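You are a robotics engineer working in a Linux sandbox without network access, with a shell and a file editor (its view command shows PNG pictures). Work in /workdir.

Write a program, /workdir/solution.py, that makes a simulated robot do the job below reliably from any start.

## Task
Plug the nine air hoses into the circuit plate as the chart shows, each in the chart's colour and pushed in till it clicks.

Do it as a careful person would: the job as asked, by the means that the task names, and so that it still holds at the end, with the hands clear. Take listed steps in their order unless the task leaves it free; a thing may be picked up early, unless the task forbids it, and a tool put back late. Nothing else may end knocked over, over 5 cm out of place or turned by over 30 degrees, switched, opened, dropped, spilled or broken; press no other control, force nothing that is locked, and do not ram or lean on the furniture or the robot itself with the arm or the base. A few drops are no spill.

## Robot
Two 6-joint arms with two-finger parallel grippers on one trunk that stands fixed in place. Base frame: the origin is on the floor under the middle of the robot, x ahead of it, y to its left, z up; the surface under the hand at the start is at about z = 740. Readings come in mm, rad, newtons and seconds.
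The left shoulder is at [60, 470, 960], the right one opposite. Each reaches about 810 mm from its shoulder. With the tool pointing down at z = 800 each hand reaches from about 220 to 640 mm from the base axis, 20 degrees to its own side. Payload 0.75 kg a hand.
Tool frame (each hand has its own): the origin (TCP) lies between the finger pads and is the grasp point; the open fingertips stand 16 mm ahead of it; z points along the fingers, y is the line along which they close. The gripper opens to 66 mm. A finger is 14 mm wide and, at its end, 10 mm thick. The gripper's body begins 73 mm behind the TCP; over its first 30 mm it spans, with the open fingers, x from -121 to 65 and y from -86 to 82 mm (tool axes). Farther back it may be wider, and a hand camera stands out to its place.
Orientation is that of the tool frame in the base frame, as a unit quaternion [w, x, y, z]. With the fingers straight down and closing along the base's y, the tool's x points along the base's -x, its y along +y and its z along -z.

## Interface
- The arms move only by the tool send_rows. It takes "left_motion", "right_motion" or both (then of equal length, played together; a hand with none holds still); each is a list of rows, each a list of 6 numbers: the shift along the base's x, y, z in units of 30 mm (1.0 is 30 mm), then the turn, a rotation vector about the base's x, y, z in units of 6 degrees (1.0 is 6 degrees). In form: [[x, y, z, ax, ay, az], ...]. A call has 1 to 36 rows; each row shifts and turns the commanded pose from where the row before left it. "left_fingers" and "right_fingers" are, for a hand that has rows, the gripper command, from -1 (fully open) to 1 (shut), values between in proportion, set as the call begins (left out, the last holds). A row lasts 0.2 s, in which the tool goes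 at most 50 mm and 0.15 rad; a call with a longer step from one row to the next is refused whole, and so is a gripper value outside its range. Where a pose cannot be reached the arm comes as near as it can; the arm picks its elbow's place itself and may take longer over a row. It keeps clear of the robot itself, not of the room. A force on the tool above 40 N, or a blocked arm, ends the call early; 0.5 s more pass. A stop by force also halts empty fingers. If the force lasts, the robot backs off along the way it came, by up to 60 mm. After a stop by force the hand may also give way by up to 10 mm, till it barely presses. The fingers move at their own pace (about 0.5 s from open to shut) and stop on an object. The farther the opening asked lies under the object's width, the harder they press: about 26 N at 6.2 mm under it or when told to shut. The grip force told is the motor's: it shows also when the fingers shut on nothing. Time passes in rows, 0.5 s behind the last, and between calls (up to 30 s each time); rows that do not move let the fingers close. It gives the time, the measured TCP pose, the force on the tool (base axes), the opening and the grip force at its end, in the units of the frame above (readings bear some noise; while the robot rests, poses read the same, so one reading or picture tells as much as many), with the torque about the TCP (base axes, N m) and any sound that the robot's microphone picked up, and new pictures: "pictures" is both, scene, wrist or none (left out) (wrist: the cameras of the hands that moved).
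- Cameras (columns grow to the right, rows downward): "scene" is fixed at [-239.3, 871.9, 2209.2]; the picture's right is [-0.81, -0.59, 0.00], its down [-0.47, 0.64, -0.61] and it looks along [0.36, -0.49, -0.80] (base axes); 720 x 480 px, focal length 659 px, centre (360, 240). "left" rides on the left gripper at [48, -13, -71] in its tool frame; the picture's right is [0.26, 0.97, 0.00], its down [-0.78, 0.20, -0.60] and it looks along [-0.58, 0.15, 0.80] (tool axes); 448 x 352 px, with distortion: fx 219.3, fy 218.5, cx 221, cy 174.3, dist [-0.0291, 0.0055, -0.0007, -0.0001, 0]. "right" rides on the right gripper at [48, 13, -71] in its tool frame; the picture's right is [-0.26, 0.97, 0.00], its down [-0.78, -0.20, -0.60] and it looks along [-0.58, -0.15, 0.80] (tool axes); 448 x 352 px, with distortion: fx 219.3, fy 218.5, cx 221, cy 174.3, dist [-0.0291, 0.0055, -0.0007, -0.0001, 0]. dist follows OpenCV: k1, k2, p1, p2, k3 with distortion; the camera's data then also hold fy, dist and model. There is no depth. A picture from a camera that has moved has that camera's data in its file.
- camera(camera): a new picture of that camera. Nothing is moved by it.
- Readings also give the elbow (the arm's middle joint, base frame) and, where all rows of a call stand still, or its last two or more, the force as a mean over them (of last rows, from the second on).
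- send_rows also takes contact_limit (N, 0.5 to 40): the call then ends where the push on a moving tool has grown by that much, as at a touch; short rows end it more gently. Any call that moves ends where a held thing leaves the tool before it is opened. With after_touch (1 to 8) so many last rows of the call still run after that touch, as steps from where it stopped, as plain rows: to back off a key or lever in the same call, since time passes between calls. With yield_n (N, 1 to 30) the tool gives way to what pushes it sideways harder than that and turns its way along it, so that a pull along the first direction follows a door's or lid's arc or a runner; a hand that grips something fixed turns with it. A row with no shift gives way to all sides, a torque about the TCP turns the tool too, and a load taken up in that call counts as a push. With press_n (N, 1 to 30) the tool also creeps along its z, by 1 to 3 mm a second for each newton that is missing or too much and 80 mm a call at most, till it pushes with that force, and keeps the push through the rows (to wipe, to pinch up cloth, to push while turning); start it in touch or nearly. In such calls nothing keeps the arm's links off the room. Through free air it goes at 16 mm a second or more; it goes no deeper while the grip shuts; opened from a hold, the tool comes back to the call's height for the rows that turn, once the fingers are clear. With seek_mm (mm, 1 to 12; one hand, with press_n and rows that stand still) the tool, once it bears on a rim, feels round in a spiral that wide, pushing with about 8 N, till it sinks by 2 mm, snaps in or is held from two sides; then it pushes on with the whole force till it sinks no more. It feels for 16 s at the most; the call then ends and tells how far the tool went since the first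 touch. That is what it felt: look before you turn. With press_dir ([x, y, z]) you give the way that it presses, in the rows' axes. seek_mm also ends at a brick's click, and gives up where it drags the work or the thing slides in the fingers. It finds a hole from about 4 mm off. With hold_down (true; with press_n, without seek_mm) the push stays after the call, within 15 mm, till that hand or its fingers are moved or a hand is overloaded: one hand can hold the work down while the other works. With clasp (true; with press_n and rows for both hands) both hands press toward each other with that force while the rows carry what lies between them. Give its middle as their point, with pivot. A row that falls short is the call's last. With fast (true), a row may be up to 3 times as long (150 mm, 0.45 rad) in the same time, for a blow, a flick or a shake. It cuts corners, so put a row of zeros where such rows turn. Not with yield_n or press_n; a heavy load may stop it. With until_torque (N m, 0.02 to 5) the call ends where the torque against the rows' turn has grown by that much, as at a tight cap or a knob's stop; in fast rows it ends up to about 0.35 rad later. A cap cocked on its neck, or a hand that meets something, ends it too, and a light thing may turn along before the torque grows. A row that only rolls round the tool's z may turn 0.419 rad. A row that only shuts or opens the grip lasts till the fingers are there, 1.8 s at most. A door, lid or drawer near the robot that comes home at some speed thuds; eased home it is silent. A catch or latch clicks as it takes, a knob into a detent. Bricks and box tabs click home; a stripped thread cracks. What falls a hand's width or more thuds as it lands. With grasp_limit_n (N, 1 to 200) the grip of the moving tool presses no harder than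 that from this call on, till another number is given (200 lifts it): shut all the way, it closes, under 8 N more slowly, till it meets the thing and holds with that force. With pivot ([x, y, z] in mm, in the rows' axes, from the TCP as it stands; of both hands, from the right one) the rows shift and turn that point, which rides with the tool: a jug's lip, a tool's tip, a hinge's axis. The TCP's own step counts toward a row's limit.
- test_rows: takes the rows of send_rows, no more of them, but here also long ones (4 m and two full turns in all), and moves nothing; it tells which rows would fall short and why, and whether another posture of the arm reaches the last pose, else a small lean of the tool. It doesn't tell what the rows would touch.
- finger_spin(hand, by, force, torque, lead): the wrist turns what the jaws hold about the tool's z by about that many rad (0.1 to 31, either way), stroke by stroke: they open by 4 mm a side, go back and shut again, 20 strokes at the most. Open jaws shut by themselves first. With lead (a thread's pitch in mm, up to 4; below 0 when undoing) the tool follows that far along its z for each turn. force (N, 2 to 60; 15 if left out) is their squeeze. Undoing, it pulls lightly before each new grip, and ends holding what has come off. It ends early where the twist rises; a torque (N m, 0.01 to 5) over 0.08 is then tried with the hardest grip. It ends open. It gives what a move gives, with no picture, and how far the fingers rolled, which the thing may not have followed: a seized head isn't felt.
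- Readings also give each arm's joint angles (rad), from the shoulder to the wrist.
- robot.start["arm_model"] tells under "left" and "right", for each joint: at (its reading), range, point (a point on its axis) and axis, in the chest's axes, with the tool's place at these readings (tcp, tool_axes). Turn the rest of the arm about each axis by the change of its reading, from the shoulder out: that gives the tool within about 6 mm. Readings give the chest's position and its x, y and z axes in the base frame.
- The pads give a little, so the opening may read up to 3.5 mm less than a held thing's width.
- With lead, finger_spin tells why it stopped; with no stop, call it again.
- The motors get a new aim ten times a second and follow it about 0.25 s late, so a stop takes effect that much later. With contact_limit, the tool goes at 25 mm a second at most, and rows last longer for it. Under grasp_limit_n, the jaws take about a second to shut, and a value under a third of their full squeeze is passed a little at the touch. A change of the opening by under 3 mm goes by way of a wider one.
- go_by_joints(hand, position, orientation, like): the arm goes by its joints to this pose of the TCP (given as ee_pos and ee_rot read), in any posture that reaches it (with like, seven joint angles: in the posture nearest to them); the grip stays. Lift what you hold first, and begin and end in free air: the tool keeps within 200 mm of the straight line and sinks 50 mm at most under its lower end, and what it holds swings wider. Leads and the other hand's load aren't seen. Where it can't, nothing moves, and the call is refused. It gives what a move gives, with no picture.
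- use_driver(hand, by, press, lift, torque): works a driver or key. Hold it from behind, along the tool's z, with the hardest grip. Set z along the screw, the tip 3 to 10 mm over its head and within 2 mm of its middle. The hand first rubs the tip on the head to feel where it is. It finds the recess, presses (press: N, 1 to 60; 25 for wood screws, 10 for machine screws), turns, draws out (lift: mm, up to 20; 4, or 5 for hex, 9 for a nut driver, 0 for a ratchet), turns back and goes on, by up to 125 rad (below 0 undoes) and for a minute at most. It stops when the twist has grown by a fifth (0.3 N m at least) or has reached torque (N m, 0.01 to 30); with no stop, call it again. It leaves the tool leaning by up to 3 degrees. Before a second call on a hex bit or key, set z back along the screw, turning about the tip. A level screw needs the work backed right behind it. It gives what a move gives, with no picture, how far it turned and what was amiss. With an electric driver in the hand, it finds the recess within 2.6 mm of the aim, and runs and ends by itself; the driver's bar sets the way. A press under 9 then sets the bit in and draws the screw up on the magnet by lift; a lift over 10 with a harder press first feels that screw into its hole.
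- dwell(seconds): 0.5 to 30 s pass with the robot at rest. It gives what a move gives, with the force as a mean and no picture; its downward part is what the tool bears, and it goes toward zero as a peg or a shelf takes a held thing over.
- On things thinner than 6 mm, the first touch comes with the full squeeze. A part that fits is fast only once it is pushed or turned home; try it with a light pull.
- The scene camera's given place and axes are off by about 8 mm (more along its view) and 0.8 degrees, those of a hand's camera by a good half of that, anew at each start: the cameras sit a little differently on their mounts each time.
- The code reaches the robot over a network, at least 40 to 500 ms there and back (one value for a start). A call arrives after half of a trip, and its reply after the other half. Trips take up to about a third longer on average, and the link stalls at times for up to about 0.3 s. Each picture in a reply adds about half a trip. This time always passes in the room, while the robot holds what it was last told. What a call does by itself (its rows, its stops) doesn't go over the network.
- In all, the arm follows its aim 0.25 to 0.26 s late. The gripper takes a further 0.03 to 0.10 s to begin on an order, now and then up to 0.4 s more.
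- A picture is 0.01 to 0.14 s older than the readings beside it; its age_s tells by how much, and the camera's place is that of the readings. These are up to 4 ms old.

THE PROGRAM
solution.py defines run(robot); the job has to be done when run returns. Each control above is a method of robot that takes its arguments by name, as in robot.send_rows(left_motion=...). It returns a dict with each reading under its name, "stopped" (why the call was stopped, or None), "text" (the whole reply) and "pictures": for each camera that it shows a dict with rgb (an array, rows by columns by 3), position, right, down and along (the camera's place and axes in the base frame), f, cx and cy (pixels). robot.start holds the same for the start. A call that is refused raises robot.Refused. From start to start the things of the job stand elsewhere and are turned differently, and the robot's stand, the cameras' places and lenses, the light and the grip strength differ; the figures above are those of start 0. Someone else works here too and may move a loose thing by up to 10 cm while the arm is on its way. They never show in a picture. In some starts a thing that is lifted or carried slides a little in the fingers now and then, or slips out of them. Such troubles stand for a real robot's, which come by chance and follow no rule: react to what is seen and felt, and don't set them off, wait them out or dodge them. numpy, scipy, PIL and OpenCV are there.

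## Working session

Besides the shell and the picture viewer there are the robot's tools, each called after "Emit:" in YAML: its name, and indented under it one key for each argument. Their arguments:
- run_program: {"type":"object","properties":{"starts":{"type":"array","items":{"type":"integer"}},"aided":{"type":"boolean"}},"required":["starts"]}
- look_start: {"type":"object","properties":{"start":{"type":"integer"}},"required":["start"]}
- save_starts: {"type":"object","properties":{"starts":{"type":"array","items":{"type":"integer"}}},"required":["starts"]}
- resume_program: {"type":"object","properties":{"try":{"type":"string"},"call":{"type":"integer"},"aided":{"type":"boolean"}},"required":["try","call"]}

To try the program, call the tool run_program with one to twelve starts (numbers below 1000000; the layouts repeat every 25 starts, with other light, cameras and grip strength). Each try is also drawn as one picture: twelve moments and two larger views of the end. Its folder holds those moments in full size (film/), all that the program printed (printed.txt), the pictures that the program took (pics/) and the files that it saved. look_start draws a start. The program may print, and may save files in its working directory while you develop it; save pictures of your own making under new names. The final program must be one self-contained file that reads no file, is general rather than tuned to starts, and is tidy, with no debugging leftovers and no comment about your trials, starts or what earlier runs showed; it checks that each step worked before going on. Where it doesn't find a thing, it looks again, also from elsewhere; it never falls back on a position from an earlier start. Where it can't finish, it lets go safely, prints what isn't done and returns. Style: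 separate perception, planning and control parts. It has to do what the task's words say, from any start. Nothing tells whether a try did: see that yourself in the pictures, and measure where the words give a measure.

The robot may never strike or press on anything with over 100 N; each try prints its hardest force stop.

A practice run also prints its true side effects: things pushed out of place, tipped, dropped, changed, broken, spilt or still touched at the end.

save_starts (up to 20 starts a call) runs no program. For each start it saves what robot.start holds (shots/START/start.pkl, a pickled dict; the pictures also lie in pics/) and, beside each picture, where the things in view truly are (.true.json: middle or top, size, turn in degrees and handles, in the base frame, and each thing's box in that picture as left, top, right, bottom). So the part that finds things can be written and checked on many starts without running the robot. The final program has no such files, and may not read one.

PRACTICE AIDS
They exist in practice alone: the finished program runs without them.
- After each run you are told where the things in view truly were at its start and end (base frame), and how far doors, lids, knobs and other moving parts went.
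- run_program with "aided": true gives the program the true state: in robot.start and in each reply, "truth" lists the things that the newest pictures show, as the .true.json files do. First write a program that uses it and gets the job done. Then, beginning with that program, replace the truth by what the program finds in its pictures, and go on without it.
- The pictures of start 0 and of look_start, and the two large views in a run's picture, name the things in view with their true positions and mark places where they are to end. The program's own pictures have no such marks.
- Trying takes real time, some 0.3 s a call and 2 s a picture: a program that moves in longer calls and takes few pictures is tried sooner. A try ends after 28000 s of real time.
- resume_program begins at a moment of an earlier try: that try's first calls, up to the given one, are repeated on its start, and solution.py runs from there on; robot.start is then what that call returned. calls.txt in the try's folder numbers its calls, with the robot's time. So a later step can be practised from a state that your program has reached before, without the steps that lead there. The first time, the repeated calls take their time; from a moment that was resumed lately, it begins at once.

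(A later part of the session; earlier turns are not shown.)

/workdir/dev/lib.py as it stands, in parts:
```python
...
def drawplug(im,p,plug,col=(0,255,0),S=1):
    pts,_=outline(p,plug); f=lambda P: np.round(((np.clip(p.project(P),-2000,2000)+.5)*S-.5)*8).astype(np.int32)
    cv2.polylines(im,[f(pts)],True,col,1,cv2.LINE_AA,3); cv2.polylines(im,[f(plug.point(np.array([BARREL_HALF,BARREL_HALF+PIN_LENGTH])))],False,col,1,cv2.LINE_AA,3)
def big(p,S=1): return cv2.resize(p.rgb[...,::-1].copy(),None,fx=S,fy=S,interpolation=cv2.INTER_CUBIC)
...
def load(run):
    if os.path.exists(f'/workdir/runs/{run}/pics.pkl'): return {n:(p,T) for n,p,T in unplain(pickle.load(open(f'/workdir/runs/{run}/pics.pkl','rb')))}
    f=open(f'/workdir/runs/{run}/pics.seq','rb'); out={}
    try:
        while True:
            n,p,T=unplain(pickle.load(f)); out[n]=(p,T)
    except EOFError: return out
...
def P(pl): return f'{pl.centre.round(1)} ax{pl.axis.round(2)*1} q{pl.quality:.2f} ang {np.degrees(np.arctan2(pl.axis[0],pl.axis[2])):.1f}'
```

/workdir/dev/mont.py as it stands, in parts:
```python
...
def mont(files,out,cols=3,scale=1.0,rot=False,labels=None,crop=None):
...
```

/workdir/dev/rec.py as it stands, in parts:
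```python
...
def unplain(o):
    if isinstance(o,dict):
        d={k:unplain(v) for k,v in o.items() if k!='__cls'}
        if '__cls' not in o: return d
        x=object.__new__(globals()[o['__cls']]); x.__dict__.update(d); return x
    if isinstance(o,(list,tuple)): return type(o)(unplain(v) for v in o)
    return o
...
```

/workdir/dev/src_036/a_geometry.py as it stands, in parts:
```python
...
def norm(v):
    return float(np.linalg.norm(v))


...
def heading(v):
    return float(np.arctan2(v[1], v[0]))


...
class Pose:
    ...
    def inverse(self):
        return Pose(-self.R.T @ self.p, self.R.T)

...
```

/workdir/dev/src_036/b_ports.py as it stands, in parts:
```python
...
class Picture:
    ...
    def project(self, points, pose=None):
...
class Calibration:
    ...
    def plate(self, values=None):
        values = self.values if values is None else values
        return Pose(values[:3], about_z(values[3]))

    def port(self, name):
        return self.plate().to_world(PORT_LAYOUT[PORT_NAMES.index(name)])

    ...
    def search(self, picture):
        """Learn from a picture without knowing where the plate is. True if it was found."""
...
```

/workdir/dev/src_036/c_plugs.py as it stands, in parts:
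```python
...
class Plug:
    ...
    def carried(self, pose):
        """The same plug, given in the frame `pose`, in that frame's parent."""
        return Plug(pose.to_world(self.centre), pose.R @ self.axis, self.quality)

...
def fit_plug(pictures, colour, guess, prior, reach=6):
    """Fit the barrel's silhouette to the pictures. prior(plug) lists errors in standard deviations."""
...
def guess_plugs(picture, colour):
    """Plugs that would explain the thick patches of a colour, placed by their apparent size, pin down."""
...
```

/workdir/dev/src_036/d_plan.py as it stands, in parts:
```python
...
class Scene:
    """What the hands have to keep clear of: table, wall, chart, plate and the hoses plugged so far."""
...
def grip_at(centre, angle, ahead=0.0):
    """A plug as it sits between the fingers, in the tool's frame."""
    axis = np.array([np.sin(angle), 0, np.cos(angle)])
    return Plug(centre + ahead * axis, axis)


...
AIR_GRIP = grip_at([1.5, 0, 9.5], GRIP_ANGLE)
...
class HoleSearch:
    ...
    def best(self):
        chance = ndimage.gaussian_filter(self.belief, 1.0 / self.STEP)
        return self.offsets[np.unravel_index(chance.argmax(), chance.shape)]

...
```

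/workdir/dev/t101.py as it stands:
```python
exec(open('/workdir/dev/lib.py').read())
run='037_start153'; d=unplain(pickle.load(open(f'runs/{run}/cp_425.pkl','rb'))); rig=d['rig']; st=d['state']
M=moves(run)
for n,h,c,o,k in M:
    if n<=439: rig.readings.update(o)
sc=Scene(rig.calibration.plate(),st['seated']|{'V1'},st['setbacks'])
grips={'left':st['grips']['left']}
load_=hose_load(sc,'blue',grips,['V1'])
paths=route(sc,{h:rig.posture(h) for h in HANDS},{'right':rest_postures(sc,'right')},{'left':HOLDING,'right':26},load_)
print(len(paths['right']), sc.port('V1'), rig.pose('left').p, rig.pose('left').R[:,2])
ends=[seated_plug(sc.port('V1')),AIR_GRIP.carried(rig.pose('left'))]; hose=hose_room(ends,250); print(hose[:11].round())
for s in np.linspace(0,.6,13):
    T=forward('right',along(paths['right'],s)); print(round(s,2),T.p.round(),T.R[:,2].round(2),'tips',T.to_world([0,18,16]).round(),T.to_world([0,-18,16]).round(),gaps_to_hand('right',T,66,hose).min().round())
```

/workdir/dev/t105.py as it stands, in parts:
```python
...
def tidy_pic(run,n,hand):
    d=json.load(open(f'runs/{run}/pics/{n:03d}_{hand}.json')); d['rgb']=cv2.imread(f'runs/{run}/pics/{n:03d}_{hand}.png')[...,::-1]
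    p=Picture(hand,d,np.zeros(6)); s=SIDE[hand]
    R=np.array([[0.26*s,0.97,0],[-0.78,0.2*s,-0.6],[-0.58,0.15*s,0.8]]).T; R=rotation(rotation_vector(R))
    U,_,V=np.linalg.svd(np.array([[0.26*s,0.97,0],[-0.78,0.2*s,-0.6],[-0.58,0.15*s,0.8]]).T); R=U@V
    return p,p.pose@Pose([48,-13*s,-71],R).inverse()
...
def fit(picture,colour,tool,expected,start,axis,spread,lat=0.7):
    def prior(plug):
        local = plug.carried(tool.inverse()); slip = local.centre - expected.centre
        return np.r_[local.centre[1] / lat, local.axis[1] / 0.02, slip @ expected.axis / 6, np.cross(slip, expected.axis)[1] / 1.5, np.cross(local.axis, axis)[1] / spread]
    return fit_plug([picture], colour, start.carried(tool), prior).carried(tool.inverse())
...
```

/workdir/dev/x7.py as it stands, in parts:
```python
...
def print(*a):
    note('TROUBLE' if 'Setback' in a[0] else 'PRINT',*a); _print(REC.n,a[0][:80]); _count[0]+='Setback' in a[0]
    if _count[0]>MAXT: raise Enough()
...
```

View /workdir/v/m.png

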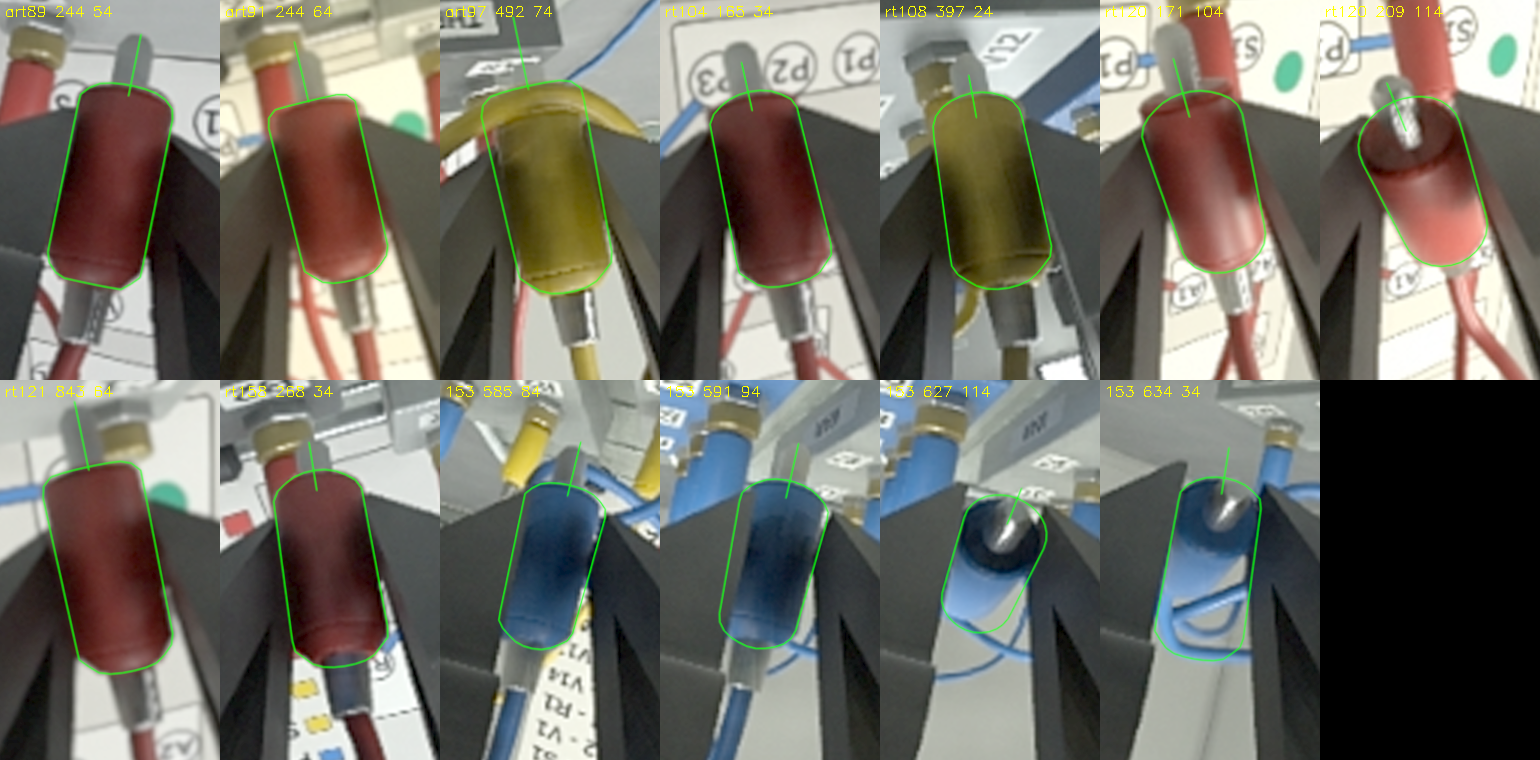

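```bash
cd /workdir && export OMP_NUM_THREADS=1; cat > dev/t106.py <<'E'
exec(open('/workdir/dev/lib.py').read())
import re
for run in sorted(glob.glob('runs/035_*')):
    cps=sorted(glob.glob(run+'/cp_*.pkl')); rig=unplain(pickle.load(open(cps[0],'rb')))['rig']; sc=Scene(rig.calibration.plate())
    L=open(run+'/log.txt').read().split('\n'); last=None
    for i,l in enumerate(L):
        if 'SEATED' in l: last=l.split()[2]
        if 'FORCED' in l:
            p=np.array(eval(re.search(r'p=(\[[^\]]*\])',L[i+1])[1])); a=sc.port(last); best=(9e9,None,None)
            for m in L[i+1:]:
                if '# retrieve' in m or '>> begin' in m: break
                if '# cost' in m:
                    c=float(m.split()[2]); mer=float(m.split()[4]); q=np.array([float(x) for x in re.search(r'\[([^\]]*)\]',m)[1].split()])
                    if -mer<best[0]: best=(-mer,q,c)
            d=p-a; s=f'{run[9:]:9s} {last:4s} held {np.degrees(heading(d)):5.0f} r{norm(d[:2]):4.0f} z{d[2]:4.0f}'
            if best[1] is not None: e=best[1]-a; s+=f' -> {np.degrees(heading(e)):5.0f} r{norm(e[:2]):4.0f} z{e[2]:4.0f} merit {-best[0]:.2f} cost {best[2]:.0f}'
            print(s)
E
python3 dev/t106.py
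```

```text
start120  C1   held  -168 r  60 z 102 ->  -166 r  79 z   8 merit 0.67 cost 11
start120  C2   held   173 r  59 z 101 ->   159 r 102 z   3 merit 0.58 cost 11
start120  B1   held   143 r  80 z 106 ->   144 r 149 z   2 merit 0.90 cost 3
start120  A1   held  -120 r  95 z 130 ->  -116 r 120 z  -2 merit 0.85 cost 14
start120  V12  held   113 r  72 z  89 ->   113 r  80 z  -1 merit 0.75 cost 21
start120  R1   held   117 r 132 z  93 ->   117 r 175 z  -5 merit 0.79 cost 72
start120  V1   held   175 r  80 z 104 ->  -146 r 117 z  -7 merit 0.93 cost 20
start120  V14  held   121 r  89 z 106 ->  -146 r 165 z -32 merit 0.95 cost 21
start120  P1   held    93 r 104 z 105 ->    90 r 121 z  -3 merit 0.83 cost 19
start121  C1   held   179 r  89 z 114 ->  -167 r  87 z   5 merit 0.69 cost 19
start121  C2   held   159 r  64 z  92 ->   171 r  90 z -21 merit 0.58 cost 17
start121  B1   held   137 r  79 z 106 ->   127 r 128 z  -1 merit 0.84 cost 12
start121  A1   held  -120 r  99 z 129 ->  -122 r 130 z  -0 merit 0.77 cost 17
start121  V12  held   -55 r  64 z 107 ->   -49 r 122 z -23 merit 0.76 cost 60
start121  P3   held   -57 r 129 z 131
start121  V1   held   162 r  49 z 116
start121  S2   held   -71 r  72 z 105 ->   -74 r 118 z  -3 merit 0.63 cost 299
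start134  C1   held  -167 r  66 z  88 ->  -165 r  97 z   5 merit 0.72 cost 14
start134  C2   held   169 r  76 z 118 ->   115 r 101 z -19 merit 0.49 cost 96
start134  B1   held   170 r  85 z 117 ->   119 r  91 z   4 merit 0.68 cost 11
start134  V4   held    97 r  62 z  88 ->    71 r 106 z  -2 merit 0.75 cost 60
start134  R2   held   137 r  74 z 108 ->   107 r 102 z   2 merit 0.91 cost 16
start134  R1   held   138 r 183 z 117 ->   124 r 146 z -26 merit 0.90 cost 16
start134  V1   held  -116 r  64 z 150 ->  -100 r 176 z -22 merit 0.79 cost 41
start134  V14  held   124 r  73 z 108 ->   161 r 135 z -37 merit 0.84 cost 16
start134  P1   held   102 r  87 z 120 ->    96 r 180 z -41 merit 0.82 cost 34
start137  C1   held  -159 r  63 z  89 ->  -171 r  84 z   7 merit 0.39 cost 16
start137  C2   held  -173 r  75 z  96 ->   170 r  91 z -17 merit 0.53 cost 16
start137  B1   held   162 r  85 z 109 ->   137 r 112 z   3 merit 0.82 cost 2
start137  A1   held  -115 r 108 z 122 ->  -103 r  77 z -27 merit 0.85 cost 214
start137  R2   held   126 r  73 z 110 ->   124 r  86 z   0 merit 0.90 cost 14
start137  P3   held   -59 r 130 z 152 ->   -81 r 186 z -40 merit 0.74 cost 75
start137  V1   held   176 r  80 z 108 ->   150 r 187 z -40 merit 0.81 cost 465
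start137  S2   held   -58 r  75 z 130 ->   -62 r 110 z  10 merit 0.58 cost 40
start137  P1   held    99 r  97 z 145 ->    79 r 106 z  -1 merit 0.92 cost 24
```

```bash
cd /workdir && for r in 023_* 027_* 031_* 034_* 037_*; do for f in runs/$r/log.txt; do grep -n -E 'the force on|was blocked|pop' $f | grep -v TROUBLE | head -3 | while IFS=: read n rest; do echo "== $f"; awk -v n=$n 'NR<=n && />>|SEATED/ {a[++k]=$0} END {for(i=k-2;i<=k;i++) print substr(a[i],1,70)}' $f | tr '\n' ' '; echo; echo "$rest" | cut -c1-230; done; done; done 2>/dev/null | head -120
```

```text
== runs/023_start57/log.txt
   # >> let_go right    # >> hand_over    # >> regroup 
435 send_rows t=956.7 right n=13 p=[186.0, -290.1, 917.1] F=[-0.3, -0.2, 1.0] w=66.2  stopped in row 13 (right hand): the force on the tool passed its limit at 40 N (the readings are from after th {'the right upper arm leant on so
== runs/023_start57/log.txt
   # >> settle right    # >> close right    # >> let_go left 
535 send_rows t=1229.2 left n=8 p=[330.7, -142.5, 868.3] F=[-1.6, 4.7, -0.2] w=26.8  stopped in row 8 (left hand): the force on the tool passed its limit at 40 N (the readings are from after the  {'hardest press of base, trunk or 
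== runs/023_start57/log.txt
   # >> close right    # >> let_go left    # >> regroup 
539 send_rows t=1238.7 left n=8 p=[338.3, -144.0, 874.1] F=[-1.5, 3.0, 0.1] w=26.5  stopped in row 8 (left hand): the force on the tool passed its limit at 40 N (the readings are from after the  {'hardest press of base, trunk or a
== runs/023_start60/log.txt
   # >> settle right    # >> close right    # >> let_go left 
558 send_rows t=1156.5 left n=8 p=[335.6, -145.3, 879.2] F=[-0.8, 3.5, 0.4] w=25.7  stopped in row 8 (left hand): the force on the tool passed its limit at 40 N (the readings are from after the  
== runs/023_start60/log.txt
   # >> close right    # >> let_go left    # >> regroup 
562 send_rows t=1165.0 left n=8 p=[335.9, -143.6, 876.9] F=[-0.8, 4.6, 0.1] w=25.7  stopped in row 8 (left hand): the force on the tool passed its limit at 40 N (the readings are from after the  
== runs/023_start60/log.txt
   # >> regroup    # >> bring_second right R2    # >> plug_in 
567 send_rows t=1177.6 right n=7 p=[434.2, -253.6, 834.0] F=[-2.8, 11.0, 2.1] w=12.4   {'heard': 'pop'}
== runs/023_start75/log.txt
   # SEATED V12 right 1 [-1.53 -0.59 -0.75] [-0.97  0.8  -8.75]    # >> let_go right    # >> hand_over 
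726 send_rows t=1363.2 left n=13 p=[362.9, -131.7, 865.7] F=[2.9, -9.5, 0.7] w=3.2  stopped in row 13 (left hand): the force on the tool passed its limit at 40 N (the readings are from after the {'heard': 'pop'}
== runs/023_start75/log.txt
   # >> begin blue ('P1', 'S1')    # >> retrieve    # >> settle right 
881 send_rows t=1690.5 right n=3 p=[240.5, -34.7, 797.0] F=[0.2, 1.5, 6.4] w=28.3  stopped in row 3 (right hand): the force on the tool passed its limit at 42 N (the readings are from after the 
== runs/023_start75/log.txt
   # >> regroup    # >> retrieve    # >> settle right 
928 send_rows t=1791.2 right n=4 p=[244.2, -25.2, 796.3] F=[0.6, 2.0, 6.2] w=28.9  stopped in row 4 (right hand): the force on the tool passed its limit at 42 N (the readings are from after the {'right hand out of reach, approache
== runs/027_start83/log.txt
   # >> settle right    # >> close right    # >> let_go left 
188 send_rows t=387.2 left n=15 p=[453.7, -45.8, 921.2] F=[-2.3, 7.5, 1.4] w=15.6  stopped in row 3 (left hand): the force on the tool passed its limit at 40 N (the readings are from after the  
== runs/027_start83/log.txt
   # >> let_go left    # >> regroup    # >> hand_over 
195 send_rows t=405.8 right n=18 p=[380.5, -107.7, 897.4] F=[2.7, 2.8, -0.8] w=2.7   {'right hand out of reach, approached as far as the arm can': "row 15 (row 15: the arm can't take that pose from this posture; short by 5.0 mm an
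== runs/027_start87/log.txt
   # >> plug_in    # SEATED V1 right 0 [-1.69  1.31 -1.6 ] [-0.88  0.63 -8.91]    # >> let_go right 
403 send_rows t=807.6 right n=18 p=[325.8, -331.7, 1027.0] F=[-0.5, 0.4, 1.9] w=26.4   {'heard': 'pop'}
== runs/031_start95/log.txt
   # >> close left    # >> let_go right    # >> retrieve 
401 send_rows t=785.6 right n=6 p=[376.0, -238.9, 797.2] F=[-2.9, -2.7, 5.6] w=28.9  stopped in row 6 (right hand): the force on the tool passed its limit at 53 N (the readings are from after the 
== runs/031_start95/log.txt
   # >> retrieve    # >> regroup    # >> retrieve 
430 send_rows t=843.8 right n=6 p=[385.4, -224.3, 797.7] F=[-3.1, -4.6, 5.6] w=28.2  stopped in row 6 (right hand): the force on the tool passed its limit at 56 N (the readings are from after the 
== runs/034_start100/log.txt
   # >> close left    # >> let_go right    # >> hand_over 
307 send_rows t=613.8 right n=9 p=[300.0, -95.7, 857.2] F=[-3.4, -6.3, 0.7] w=65.3   {'heard': 'pop'}
== runs/034_start100/log.txt
   # >> regroup    # >> retrieve    # >> settle right 
419 send_rows t=838.7 right n=3 p=[356.7, -145.8, 808.0] F=[0.1, 0.8, 0.5] w=28.1  stopped in row 3 (right hand): the force on the tool passed its limit at 40 N (the readings are from after the 
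== runs/034_start108/log.txt
   # >> close right    # >> let_go left    # >> bring_second right B1 
209 send_rows t=417.3 right n=31 p=[514.1, -199.4, 880.2] F=[-4.0, -2.5, 1.2] w=12.3  stopped in row 25 (right hand): the force on the tool passed its limit at 40 N (the readings are from after th 
== runs/034_start118/log.txt
   # >> let_go right    # >> bring_second left V2    # >> plug_in 
200 send_rows t=481.5 left n=17 p=[495.8, -96.6, 843.7] F=[0.9, -2.2, -4.4] w=12.3   {'heard': 'pop'}
== runs/037_start153/log.txt
   # >> settle left    # >> settle left    # >> close left 
310 send_rows t=588.0 left n=3 p=[520.9, 330.2, 757.9] F=[-7.1, 1.2, 7.6] w=16.4 {'left_fingers': 1.0} stopped in row 1 (left hand): the force on the tool passed its limit at 40 N (the readings are from after the  
== runs/037_start153/log.txt
   # >> plug_in    # SEATED V1 right 0 [-1.46  0.55 -1.99] [-1.18  0.49 -8.9 ]    # >> let_go right 
440 send_rows t=847.4 right n=16 p=[337.2, -157.4, 928.4] F=[-1.8, -1.1, -4.1] w=28.9  stopped in row 9 (right hand): the force on the tool passed its limit at 40 N (the readings are from after the 
```

```bash
cd /workdir && export OMP_NUM_THREADS=1; python3 dev/t101.py; sed -n '/^43[0-9] /,/^445 /p' runs/037_start153/log.txt | cut -c1-200 | tail -22
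```

```text
4 [362.42 -70.88 792.67] [416.55 -30.15 941.1 ] [-0.28 -0.76 -0.58]
[[ 363.  -70.  870.]
 [ 366.  -68.  897.]
 [ 371.  -65.  922.]
 [ 376.  -62.  944.]
 [ 382.  -58.  965.]
 [ 388.  -54.  982.]
 [ 395.  -49.  996.]
 [ 401.  -45. 1006.]
 [ 406.  -42. 1010.]
 [ 410.  -39. 1006.]
 [ 413.  -37.  993.]]
0.0 [304. -48. 846.] [ 0.79 -0.27 -0.55] tips [323. -35. 838.] [311. -69. 837.] 50.0
0.05 [304. -50. 855.] [ 0.79 -0.28 -0.55] tips [323. -37. 846.] [311. -71. 846.] 45.0
0.1 [305. -52. 864.] [ 0.78 -0.28 -0.56] tips [323. -39. 855.] [311. -73. 855.] 41.0
0.15 [305. -54. 873.] [ 0.77 -0.29 -0.56] tips [324. -41. 864.] [311. -75. 864.] 38.0
0.2 [305. -56. 882.] [ 0.77 -0.3  -0.57] tips [324. -44. 873.] [311. -77. 873.] 34.0
0.25 [305. -58. 891.] [ 0.76 -0.3  -0.57] tips [324. -46. 881.] [311. -80. 882.] 29.0
0.3 [305. -60. 900.] [ 0.76 -0.3  -0.58] tips [324. -48. 890.] [311. -82. 891.] 27.0
0.35 [315. -77. 915.] [ 0.71 -0.33 -0.62] tips [333. -65. 903.] [320. -99. 907.] 15.0
0.4 [ 338. -120.  943.] [ 0.59 -0.37 -0.71] tips [ 353. -110.  928.] [ 342. -143.  935.] 19.0
0.45 [ 352. -164.  969.] [ 0.47 -0.37 -0.8 ] tips [ 364. -153.  952.] [ 355. -187.  962.] 37.0
0.5 [ 358. -206.  995.] [ 0.36 -0.33 -0.87] tips [ 366. -194.  975.] [ 361. -228.  986.] 73.0
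0.55 [ 356. -244. 1018.] [ 0.28 -0.25 -0.93] tips [ 361. -231.  999.] [ 360. -266. 1008.] 115.0
0.6 [ 349. -278. 1041.] [ 0.22 -0.15 -0.96] tips [ 351. -263. 1023.] [ 353. -298. 1029.] 162.0
   # above [-0.37  0.92  3.42] for [-0.5 -0.   0. ]
433 send_rows t=836.7 right n=3 p=[353.8, -73.5, 818.5] F=[-0.8, 2.4, 5.4] w=12.7   
   # landing [-1.46  0.55 -1.99]
434 send_rows t=837.7 right n=2 p=[353.4, -73.4, 816.8] F=[-1.9, -1.7, 7.5] w=12.7   
   # push 5 [-1.47  1.18 -3.67]
435 send_rows t=838.7 right n=2 p=[353.4, -73.7, 815.4] F=[0.0, -2.0, 12.1] w=12.7   
   # push 8 [-1.36  0.9  -5.05]
436 send_rows t=839.7 right n=2 p=[353.6, -73.8, 811.5] F=[-0.5, -0.4, 13.6] w=12.7   {'heard': 'snap'}
   # push 11 [-0.94  0.87 -8.9 ]
   # SEATED V1 right 0 [-1.46  0.55 -1.99] [-1.18  0.49 -8.9 ]
437 send_rows t=841.1 right n=4 p=[353.5, -73.7, 811.5] F=[-0.7, -3.5, 1.1] w=12.7   
   # >> let_go right
438 send_rows t=842.5 right n=3 p=[353.5, -73.6, 811.7] F=[-0.1, 0.7, -0.8] w=25.8 {'right_fingers': 0.21212121212121215}  
439 send_rows t=844.6 right n=7 p=[305.1, -54.3, 844.1] F=[0.3, 0.5, -4.2] w=25.8   
440 send_rows t=847.4 right n=16 p=[337.2, -157.4, 928.4] F=[-1.8, -1.1, -4.1] w=28.9  stopped in row 9 (right hand): the force on the tool passed its limit at 40 N (the readings are from after the 
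441 send_rows t=851.5 right n=17 p=[309.4, -57.7, 844.5] F=[-1.8, -5.2, 2.8] w=28.3   
   # TROUBLE Setback: a move has failed: stopped in row 9 (right hand): the force on the tool passed its limit at 40 N (the readings are from after the stop); the commanded pose is now the measured on
   # >> regroup
442 dwell t=853.1  {'seconds': 1.0}  
443 send_rows t=854.5 right n=3 p=[309.6, -57.0, 843.9] F=[-2.5, -5.0, 2.2] w=26.2 {'right_fingers': 0.21212121212121215}  
444 send_rows t=856.5 right n=7 p=[265.6, -42.8, 876.5] F=[0.8, 0.5, -4.0] w=26.2   
445 send_rows t=860.6 right n=16 p=[335.5, -333.5, 1033.4] F=[0.4, -0.4, -3.4] w=26.2   
```

```bash
cd /workdir && export OMP_NUM_THREADS=1; cat > dev/t107.py <<'E'
import re,glob,sys,numpy as np
rows=[]
for f in sorted(sum((glob.glob(f'runs/{b}_*/log.txt') for b in sys.argv[1:]),[])):
    L=open(f).read().split('\n'); n=0; w={}; last={}; ctx=None; cur=None
    for l in L:
        m=re.match(r'(\d+) ',l)
        if m:
            n=int(m[1])
            for h,x in re.findall(r'(left|right) n=\d+ p=\[[^\]]*\] F=\[[^\]]*\] w=([\d.]+)',l): w[h]=float(x)
        if re.search('>> (pick|hand_over|retrieve)',l): ctx=l.split()[2]
        if '>> close' in l: closer=l.split()[-1]
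        if '# expected' in l:
            g=l.split('got')[1]; c=[float(x) for x in re.search(r'\[([^\]]*)\]',g)[1].split()]; q=float(re.search(r' q([\d.]+)',g)[1]); a=np.radians(float(re.search(r'ang (\S+)',g)[1]))
            if c[0]<30:
                depth=(16-c[2])*np.sin(a)-(-7-c[0])*np.cos(a)
                last[closer]=dict(run=f[5:17],n=n,ctx=ctx,w=w[closer],c=c,q=q,depth=round(depth,1),ang=round(np.degrees(a)),att=0,res='-'); rows.append(last[closer])
        if '>> bring_' in l: hand=l.split()[3]
        if '>> plug_in' in l: cur=last.get(hand)
        if cur is None: continue
        if '# landing' in l: cur['att']+=1
        if 'JAMMED' in l: cur['jam']=1
        if 'SEATED' in l: cur['res']='ok'; cur=None
        elif 'TROUBLE' in l: cur['res']=l.split('Setback: ')[1][:25]; cur=None
w=np.array([r['w'] for r in rows]); print(len(rows),np.percentile(w,[0,1,2,5,10,25,50,75,95,100])); d=np.array([r['depth'] for r in rows]); print(np.percentile(d,[0,1,2,5,10,25,50,75,95,100]))
for key,edges in (('w',(9,11,11.5,11.8,12,12.2,12.4,12.6,12.8,13,20)),('depth',(-9,2,4,5,6,7,8,9,10,12,30))):
  for lo,hi in zip(edges,edges[1:]):
    b=[r for r in rows if lo<=r[key]<hi and r['res']!='-']; print(key,lo,len(b),'multi',sum(r['att']>1 for r in b),'jam',sum('jam' in r for r in b),'fail',sum(r['res']!='ok' for r in b))
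for r in sorted(rows,key=lambda r:r['w'])[:25]: print(*r.values())
E
python3 dev/t107.py 023 027 031 034 035 037; grep -E '^58[3-6] ' runs/036_start153/calls.txt
```

```text
1022 [ 1.9 12.  12.  12.1 12.2 12.3 12.4 12.6 12.7 13.8]
[-4.7    2.442  3.942  5.     5.7    6.6    8.    10.    11.6   25.4  ]
w 9 0 multi 0 jam 0 fail 0
w 11 0 multi 0 jam 0 fail 0
w 11.5 0 multi 0 jam 0 fail 0
w 11.8 4 multi 1 jam 0 fail 0
w 12 46 multi 9 jam 1 fail 0
w 12.2 219 multi 30 jam 2 fail 1
w 12.4 379 multi 42 jam 1 fail 11
w 12.6 214 multi 27 jam 2 fail 5
w 12.8 40 multi 4 jam 0 fail 1
w 13 5 multi 1 jam 0 fail 0
depth -9 0 multi 0 jam 0 fail 0
depth 2 9 multi 3 jam 0 fail 0
depth 4 24 multi 1 jam 0 fail 4
depth 5 88 multi 10 jam 1 fail 4
depth 6 162 multi 21 jam 1 fail 2
depth 7 141 multi 16 jam 1 fail 1
depth 8 79 multi 8 jam 0 fail 1
depth 9 149 multi 19 jam 1 fail 2
depth 10 219 multi 30 jam 1 fail 2
depth 12 36 multi 6 jam 1 fail 2
035_start137 1010 hand_over 1.9 [25.6, -51.6, 38.1] 0.56 0.9 55 0 -
023_start57/ 414 hand_over 2.5 [29.3, -1.2, 27.2] 0.0 12.5 54 0 -
023_start75/ 702 hand_over 3.2 [29.8, -0.8, 27.3] 0.0 12.5 54 0 -
037_start153 408 hand_over 11.5 [-9.6, -1.4, 19.9] 0.69 -4.7 53 0 -
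034_start111 479 hand_over 11.8 [0.7, -0.2, 9.4] 0.77 9.8 55 1 ok
035_start120 330 hand_over 11.8 [-13.5, 0.5, 15.4] 0.67 -1.3 73 0 -
031_start96/ 159 hand_over 11.9 [2.1, -0.7, 8.9] 0.92 11.1 54 2 ok
034_start107 480 hand_over 11.9 [2.9, -0.8, 10.0] 0.81 10.7 54 1 ok
035_start137 46 hand_over 11.9 [-0.5, -0.0, 9.1] 0.94 9.4 55 1 ok
037_start158 427 pick 11.9 [-0.4, 0.8, 13.4] 0.83 5.9 55 0 -
023_start51/ 88 pick 12.0 [0.4, -0.9, 12.7] 0.92 6.8 57 1 ok
023_start51/ 605 hand_over 12.0 [0.9, -1.1, 8.2] 0.73 10.9 55 2 ok
023_start55/ 658 hand_over 12.0 [0.5, -0.3, 9.3] 0.79 9.8 55 1 ok
023_start58/ 674 hand_over 12.0 [2.2, 0.3, 9.6] 0.71 10.5 56 2 ok
027_start87/ 317 hand_over 12.0 [1.5, 0.3, 12.6] 0.81 7.9 52 1 ok
027_start87/ 489 pick 12.0 [-2.1, 1.3, 15.2] 0.6 3.9 48 2 ok
027_start93/ 274 pick 12.0 [0.0, -0.6, 11.2] 0.81 8.0 54 1 ok
031_start89/ 341 hand_over 12.0 [-2.6, 0.4, 16.1] 0.77 2.7 51 1 ok
031_start96/ 220 hand_over 12.0 [0.4, -0.9, 8.7] 0.96 10.3 54 2 ok
031_start96/ 554 pick 12.0 [-0.3, -0.7, 12.4] 0.9 6.7 57 2 ok
031_start98/ 211 hand_over 12.0 [2.8, 0.7, 10.1] 0.98 10.6 53 1 ok
034_start101 443 hand_over 12.0 [0.8, -0.4, 10.4] 0.71 9.0 57 1 ok
034_start103 256 pick 12.0 [0.3, -0.1, 12.0] 0.81 7.4 57 1 ok
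034_start106 34 pick 12.0 [-1.4, -0.3, 13.9] 0.88 4.9 55 1 ok
034_start106 104 hand_over 12.0 [-0.1, 0.1, 10.1] 0.88 8.7 56 1 ok
583 1143.0 s send_rows
584 1143.1 s camera
585 1143.3 s camera
586 1145.0 s send_rows
```

```bash
cd /workdir && export OMP_NUM_THREADS=1; sed -n '/^39[4-9] /,/^42[0-4] /p' runs/037_start153/log.txt | head -60 | cut -c1-190; cat dev/v2.py
```

```text
394 send_rows t=766.2 right n=8 p=[336.8, 31.5, 991.9] F=[-7.0, -6.9, -1.8] w=65.4   
395 camera {'camera': 'right'}
   # hanging [330.3  43.5 976.6] ax[ 0.1  -0.18 -0.98] q0.90 ang 174.3
396 dwell t=768.2  {'seconds': 1.0}  
397 send_rows t=769.6 right n=4 p=[334.9, 37.1, 988.6] F=[-4.6, -7.1, -1.0] w=65.4   
398 camera {'camera': 'right'}
   # hanging [322.6  56.7 973.8] ax[ 0.09 -0.17 -0.98] q0.90 ang 175.0
399 dwell t=771.7  {'seconds': 1.0}  
400 send_rows t=773.3 right n=5 p=[326.0, 50.4, 987.2] F=[-3.7, -7.4, 0.5] w=65.4   
401 camera {'camera': 'right'}
   # hanging [314.7  69.2 972.8] ax[ 0.08 -0.16 -0.98] q0.98 ang 175.1
402 dwell t=775.3  {'seconds': 1.0}  
403 send_rows t=776.8 right n=4 p=[318.3, 63.2, 985.6] F=[-5.3, -7.0, -0.4] w=65.4   
404 camera {'camera': 'right'}
   # hanging [306.5  82.2 975. ] ax[ 0.05 -0.07 -1.  ] q1.00 ang 177.0
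405 dwell t=778.8  {'seconds': 1.0}  
   # >> settle right
406 send_rows t=780.0 right n=3 p=[310.6, 75.0, 984.9] F=[1.9, 0.4, 2.0] w=65.4   
   # left [0.8  0.18 0.94 0.91 0.35 0.1 ]
   # >> close right
407 send_rows t=781.8 right n=3 p=[310.0, 75.5, 984.2] F=[-1.1, -1.6, 1.8] w=11.5 {'right_fingers': 1.0}  
408 camera {'camera': 'right'}
   # expected [ 0.8 -1.2  7.8] ax[ 0.8  -0.    0.59] q1.00 ang 53.5 got [-9.6 -1.4 19.9] ax[ 0.8  -0.06  0.6 ] q0.69 ang 53.1
409 send_rows t=784.2 left n=6 p=[299.6, 98.7, 1160.2] F=[6.5, -9.0, 6.4] w=12.7   
   # CHECKPOINT 409 409
   # >> pass_on right
410 send_rows t=789.4 left n=17 p=[298.6, 99.2, 1166.6] F=[1.4, -1.0, 3.5] w=12.7 right n=17 p=[352.7, 18.3, 992.5] F=[0.9, 0.9, 1.9] w=11.5   
   # >> let_go right
411 send_rows t=791.0 right n=3 p=[352.8, 18.1, 990.7] F=[-0.9, -0.5, 1.1] w=66.0 {'right_fingers': -1.0}  
412 send_rows t=793.0 right n=7 p=[374.8, -23.4, 1026.7] F=[2.0, 2.2, -4.4] w=66.0   
413 send_rows t=797.6 right n=20 p=[330.9, -329.0, 1031.8] F=[4.9, 2.6, 2.3] w=66.0   
   # CHECKPOINT 413 413
   # >> hand_over
414 send_rows t=799.7 left n=5 p=[299.2, 99.6, 1205.3] F=[-4.9, 8.2, -9.0] w=12.7   
415 send_rows t=804.6 right n=21 p=[381.2, -42.6, 1048.4] F=[-5.8, -4.6, -1.0] w=66.0 {'right_fingers': -1.0}  
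416 camera {'camera': 'right'}
   # hanging [324.7  47.  977.9] ax[-0.08  0.29 -0.95] q0.90 ang -175.1
417 send_rows t=807.5 right n=9 p=[346.2, 5.3, 992.8] F=[0.4, -0.2, 2.6] w=66.0   
418 camera {'camera': 'right'}
   # hanging [320.7  56.4 974.1] ax[ 0.03 -0.08 -1.  ] q0.94 ang 178.2
419 send_rows t=810.0 right n=7 p=[324.9, 49.7, 985.7] F=[-6.2, -5.2, -1.0] w=66.0   
420 camera {'camera': 'right'}
exec(open('/workdir/dev/lib.py').read())
run=sys.argv[1]; P=load(run); ns=[int(a) for a in sys.argv[2:]]
mont([big(P[n][0]) for n in ns],'v/m.png',3,1,True,[str(n) for n in ns])
```

```bash
cd /workdir && export OMP_NUM_THREADS=1; cat > dev/t108.py <<'E'
__name__='x'
exec(open('/workdir/dev/t105.py').read())
ims=[];labs=[]
for n in (577,579,582,585,591):
    p,T=tidy_pic('036_start153',n,'left')
    if n<585:
        best=max((fit_plug([p],'blue',g,lambda pl: pl.axis[:2]/0.3) for g in guess_plugs(p,'blue') if norm(g.centre-T.p)<70),key=lambda f:f.quality-norm(f.centre-T.p)/100)
    else:
        fs=[]
        for d in (0,4,8,12,16):
          for a in (44,54,64,74):
            e=grip_at(AIR_GRIP.centre+d*np.array([-.5,0,.87]),np.radians(a)); f=fit(p,'blue',T,e,e,e.axis,.008,2.5); fs.append(f); print(n,d,a,P(f))
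        best=max(fs,key=lambda f:f.quality).carried(T)
    print(n,'world',P(best),'tool',P(best.carried(T.inverse())),T.p.round(1))
    im=big(p,4); drawplug(im,p,best,(0,255,0),4); cc=(p.project(best.centre)+.5)*4
    im=cv2.getRectSubPix(im,(330,520),(float(cc[0]),float(cc[1]))); ims.append((255*(im/255.)**.6).astype(np.uint8)); labs.append(str(n))
mont(ims,'v/m.png',5,1,labels=labs)
E
python3 dev/t108.py | grep -v '^585 .* [467]4 \[' | cut -c1-200
```

```text
577 world [ 251.7 -115.7  878.6] ax[-0.16 -0.13 -0.98] q0.81 ang -170.7 tool [-10.5   3.1  46.1] ax[ 0.87 -0.03  0.49] q0.81 ang 60.3 [211.1 -99.5 897.1]
579 world [ 242.7 -115.1  878.5] ax[-0.6  -0.07 -0.8 ] q0.60 ang -143.0 tool [2.2 3.2 8.7] ax[ 0.98 -0.15  0.16] q0.60 ang 80.5 [ 237.4 -115.   886.3]
582 world [ 240.7 -114.4  877.4] ax[-0.22 -0.18 -0.96] q0.50 ang -166.9 tool [-2.3  4.3 13.4] ax[ 0.83 -0.01  0.56] q0.50 ang 56.0 [ 229.1 -112.5  885.6]
585 0 54 [-2.6  3.3 15.1] ax[0.81 0.05 0.58] q0.33 ang 54.2
585 4 54 [-3.9  3.8 16.9] ax[0.81 0.05 0.58] q0.27 ang 54.3
585 8 54 [-5.1  4.1 18.5] ax[0.81 0.04 0.58] q0.35 ang 54.3
585 12 54 [-11.6   6.2  26.1] ax[0.81 0.02 0.59] q0.44 ang 54.1
585 16 54 [-12.3   6.6  27.3] ax[0.81 0.02 0.59] q0.50 ang 54.0
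585 world [ 255.7 -118.1  875.6] ax[-0.01 -0.23 -0.97] q0.67 ang -179.7 tool [-12.7   6.9  28. ] ax[0.69 0.03 0.72] q0.67 ang 44.0 [ 226.7 -111.8  886. ]
591 0 44 [3.5 0.  7.6] ax[0.7  0.02 0.72] q0.27 ang 44.1
591 0 54 [2.6 0.3 8.1] ax[ 0.81 -0.    0.59] q0.29 ang 54.1
591 0 64 [3.  0.4 8.3] ax[ 0.9  -0.03  0.44] q0.27 ang 63.9
591 0 74 [2.2 0.9 9.2] ax[ 0.96 -0.04  0.28] q0.23 ang 73.9
591 4 44 [-1.   1.6 12.9] ax[0.7  0.02 0.72] q0.27 ang 44.1
591 4 54 [-1.2  1.5 12.7] ax[ 0.81 -0.01  0.59] q0.31 ang 54.0
591 4 64 [-1.7  2.1 13.9] ax[ 0.9  -0.02  0.44] q0.25 ang 63.9
591 4 74 [-1.1  2.1 13.2] ax[ 0.96 -0.03  0.28] q0.23 ang 73.9
591 8 44 [-11.2   5.8  25.4] ax[0.7  0.04 0.72] q0.50 ang 44.2
591 8 54 [-10.8   5.6  24.7] ax[0.81 0.02 0.59] q0.50 ang 54.0
591 8 64 [-10.6   5.9  25.1] ax[0.9  0.01 0.44] q0.42 ang 63.9
591 8 74 [-11.1   6.   25.4] ax[ 0.96 -0.01  0.28] q0.42 ang 73.9
591 12 44 [-11.7   6.2  26.4] ax[0.7  0.04 0.72] q0.40 ang 44.1
591 12 54 [-11.3   5.9  25.5] ax[0.81 0.02 0.59] q0.52 ang 54.1
591 12 64 [-10.9   6.1  25.7] ax[0.9  0.01 0.44] q0.46 ang 63.8
591 12 74 [-11.9   6.5  27.1] ax[ 0.96 -0.01  0.28] q0.44 ang 73.9
591 16 44 [-12.1   6.7  27. ] ax[0.7  0.03 0.72] q0.52 ang 44.1
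591 16 54 [-11.7   6.1  26.2] ax[0.81 0.02 0.59] q0.50 ang 54.1
591 16 64 [-11.5   6.3  26.8] ax[0.9  0.01 0.44] q0.50 ang 63.8
591 16 74 [-12.3   6.7  27.8] ax[ 0.96 -0.02  0.28] q0.46 ang 74.0
591 world [300.6  41.9 831.9] ax[-0.02  0.02 -1.  ] q0.52 ang -178.8 tool [-11.3   5.9  25.5] ax[0.81 0.02 0.59] q0.52 ang 54.1 [291.5  68.1 838.6]
```

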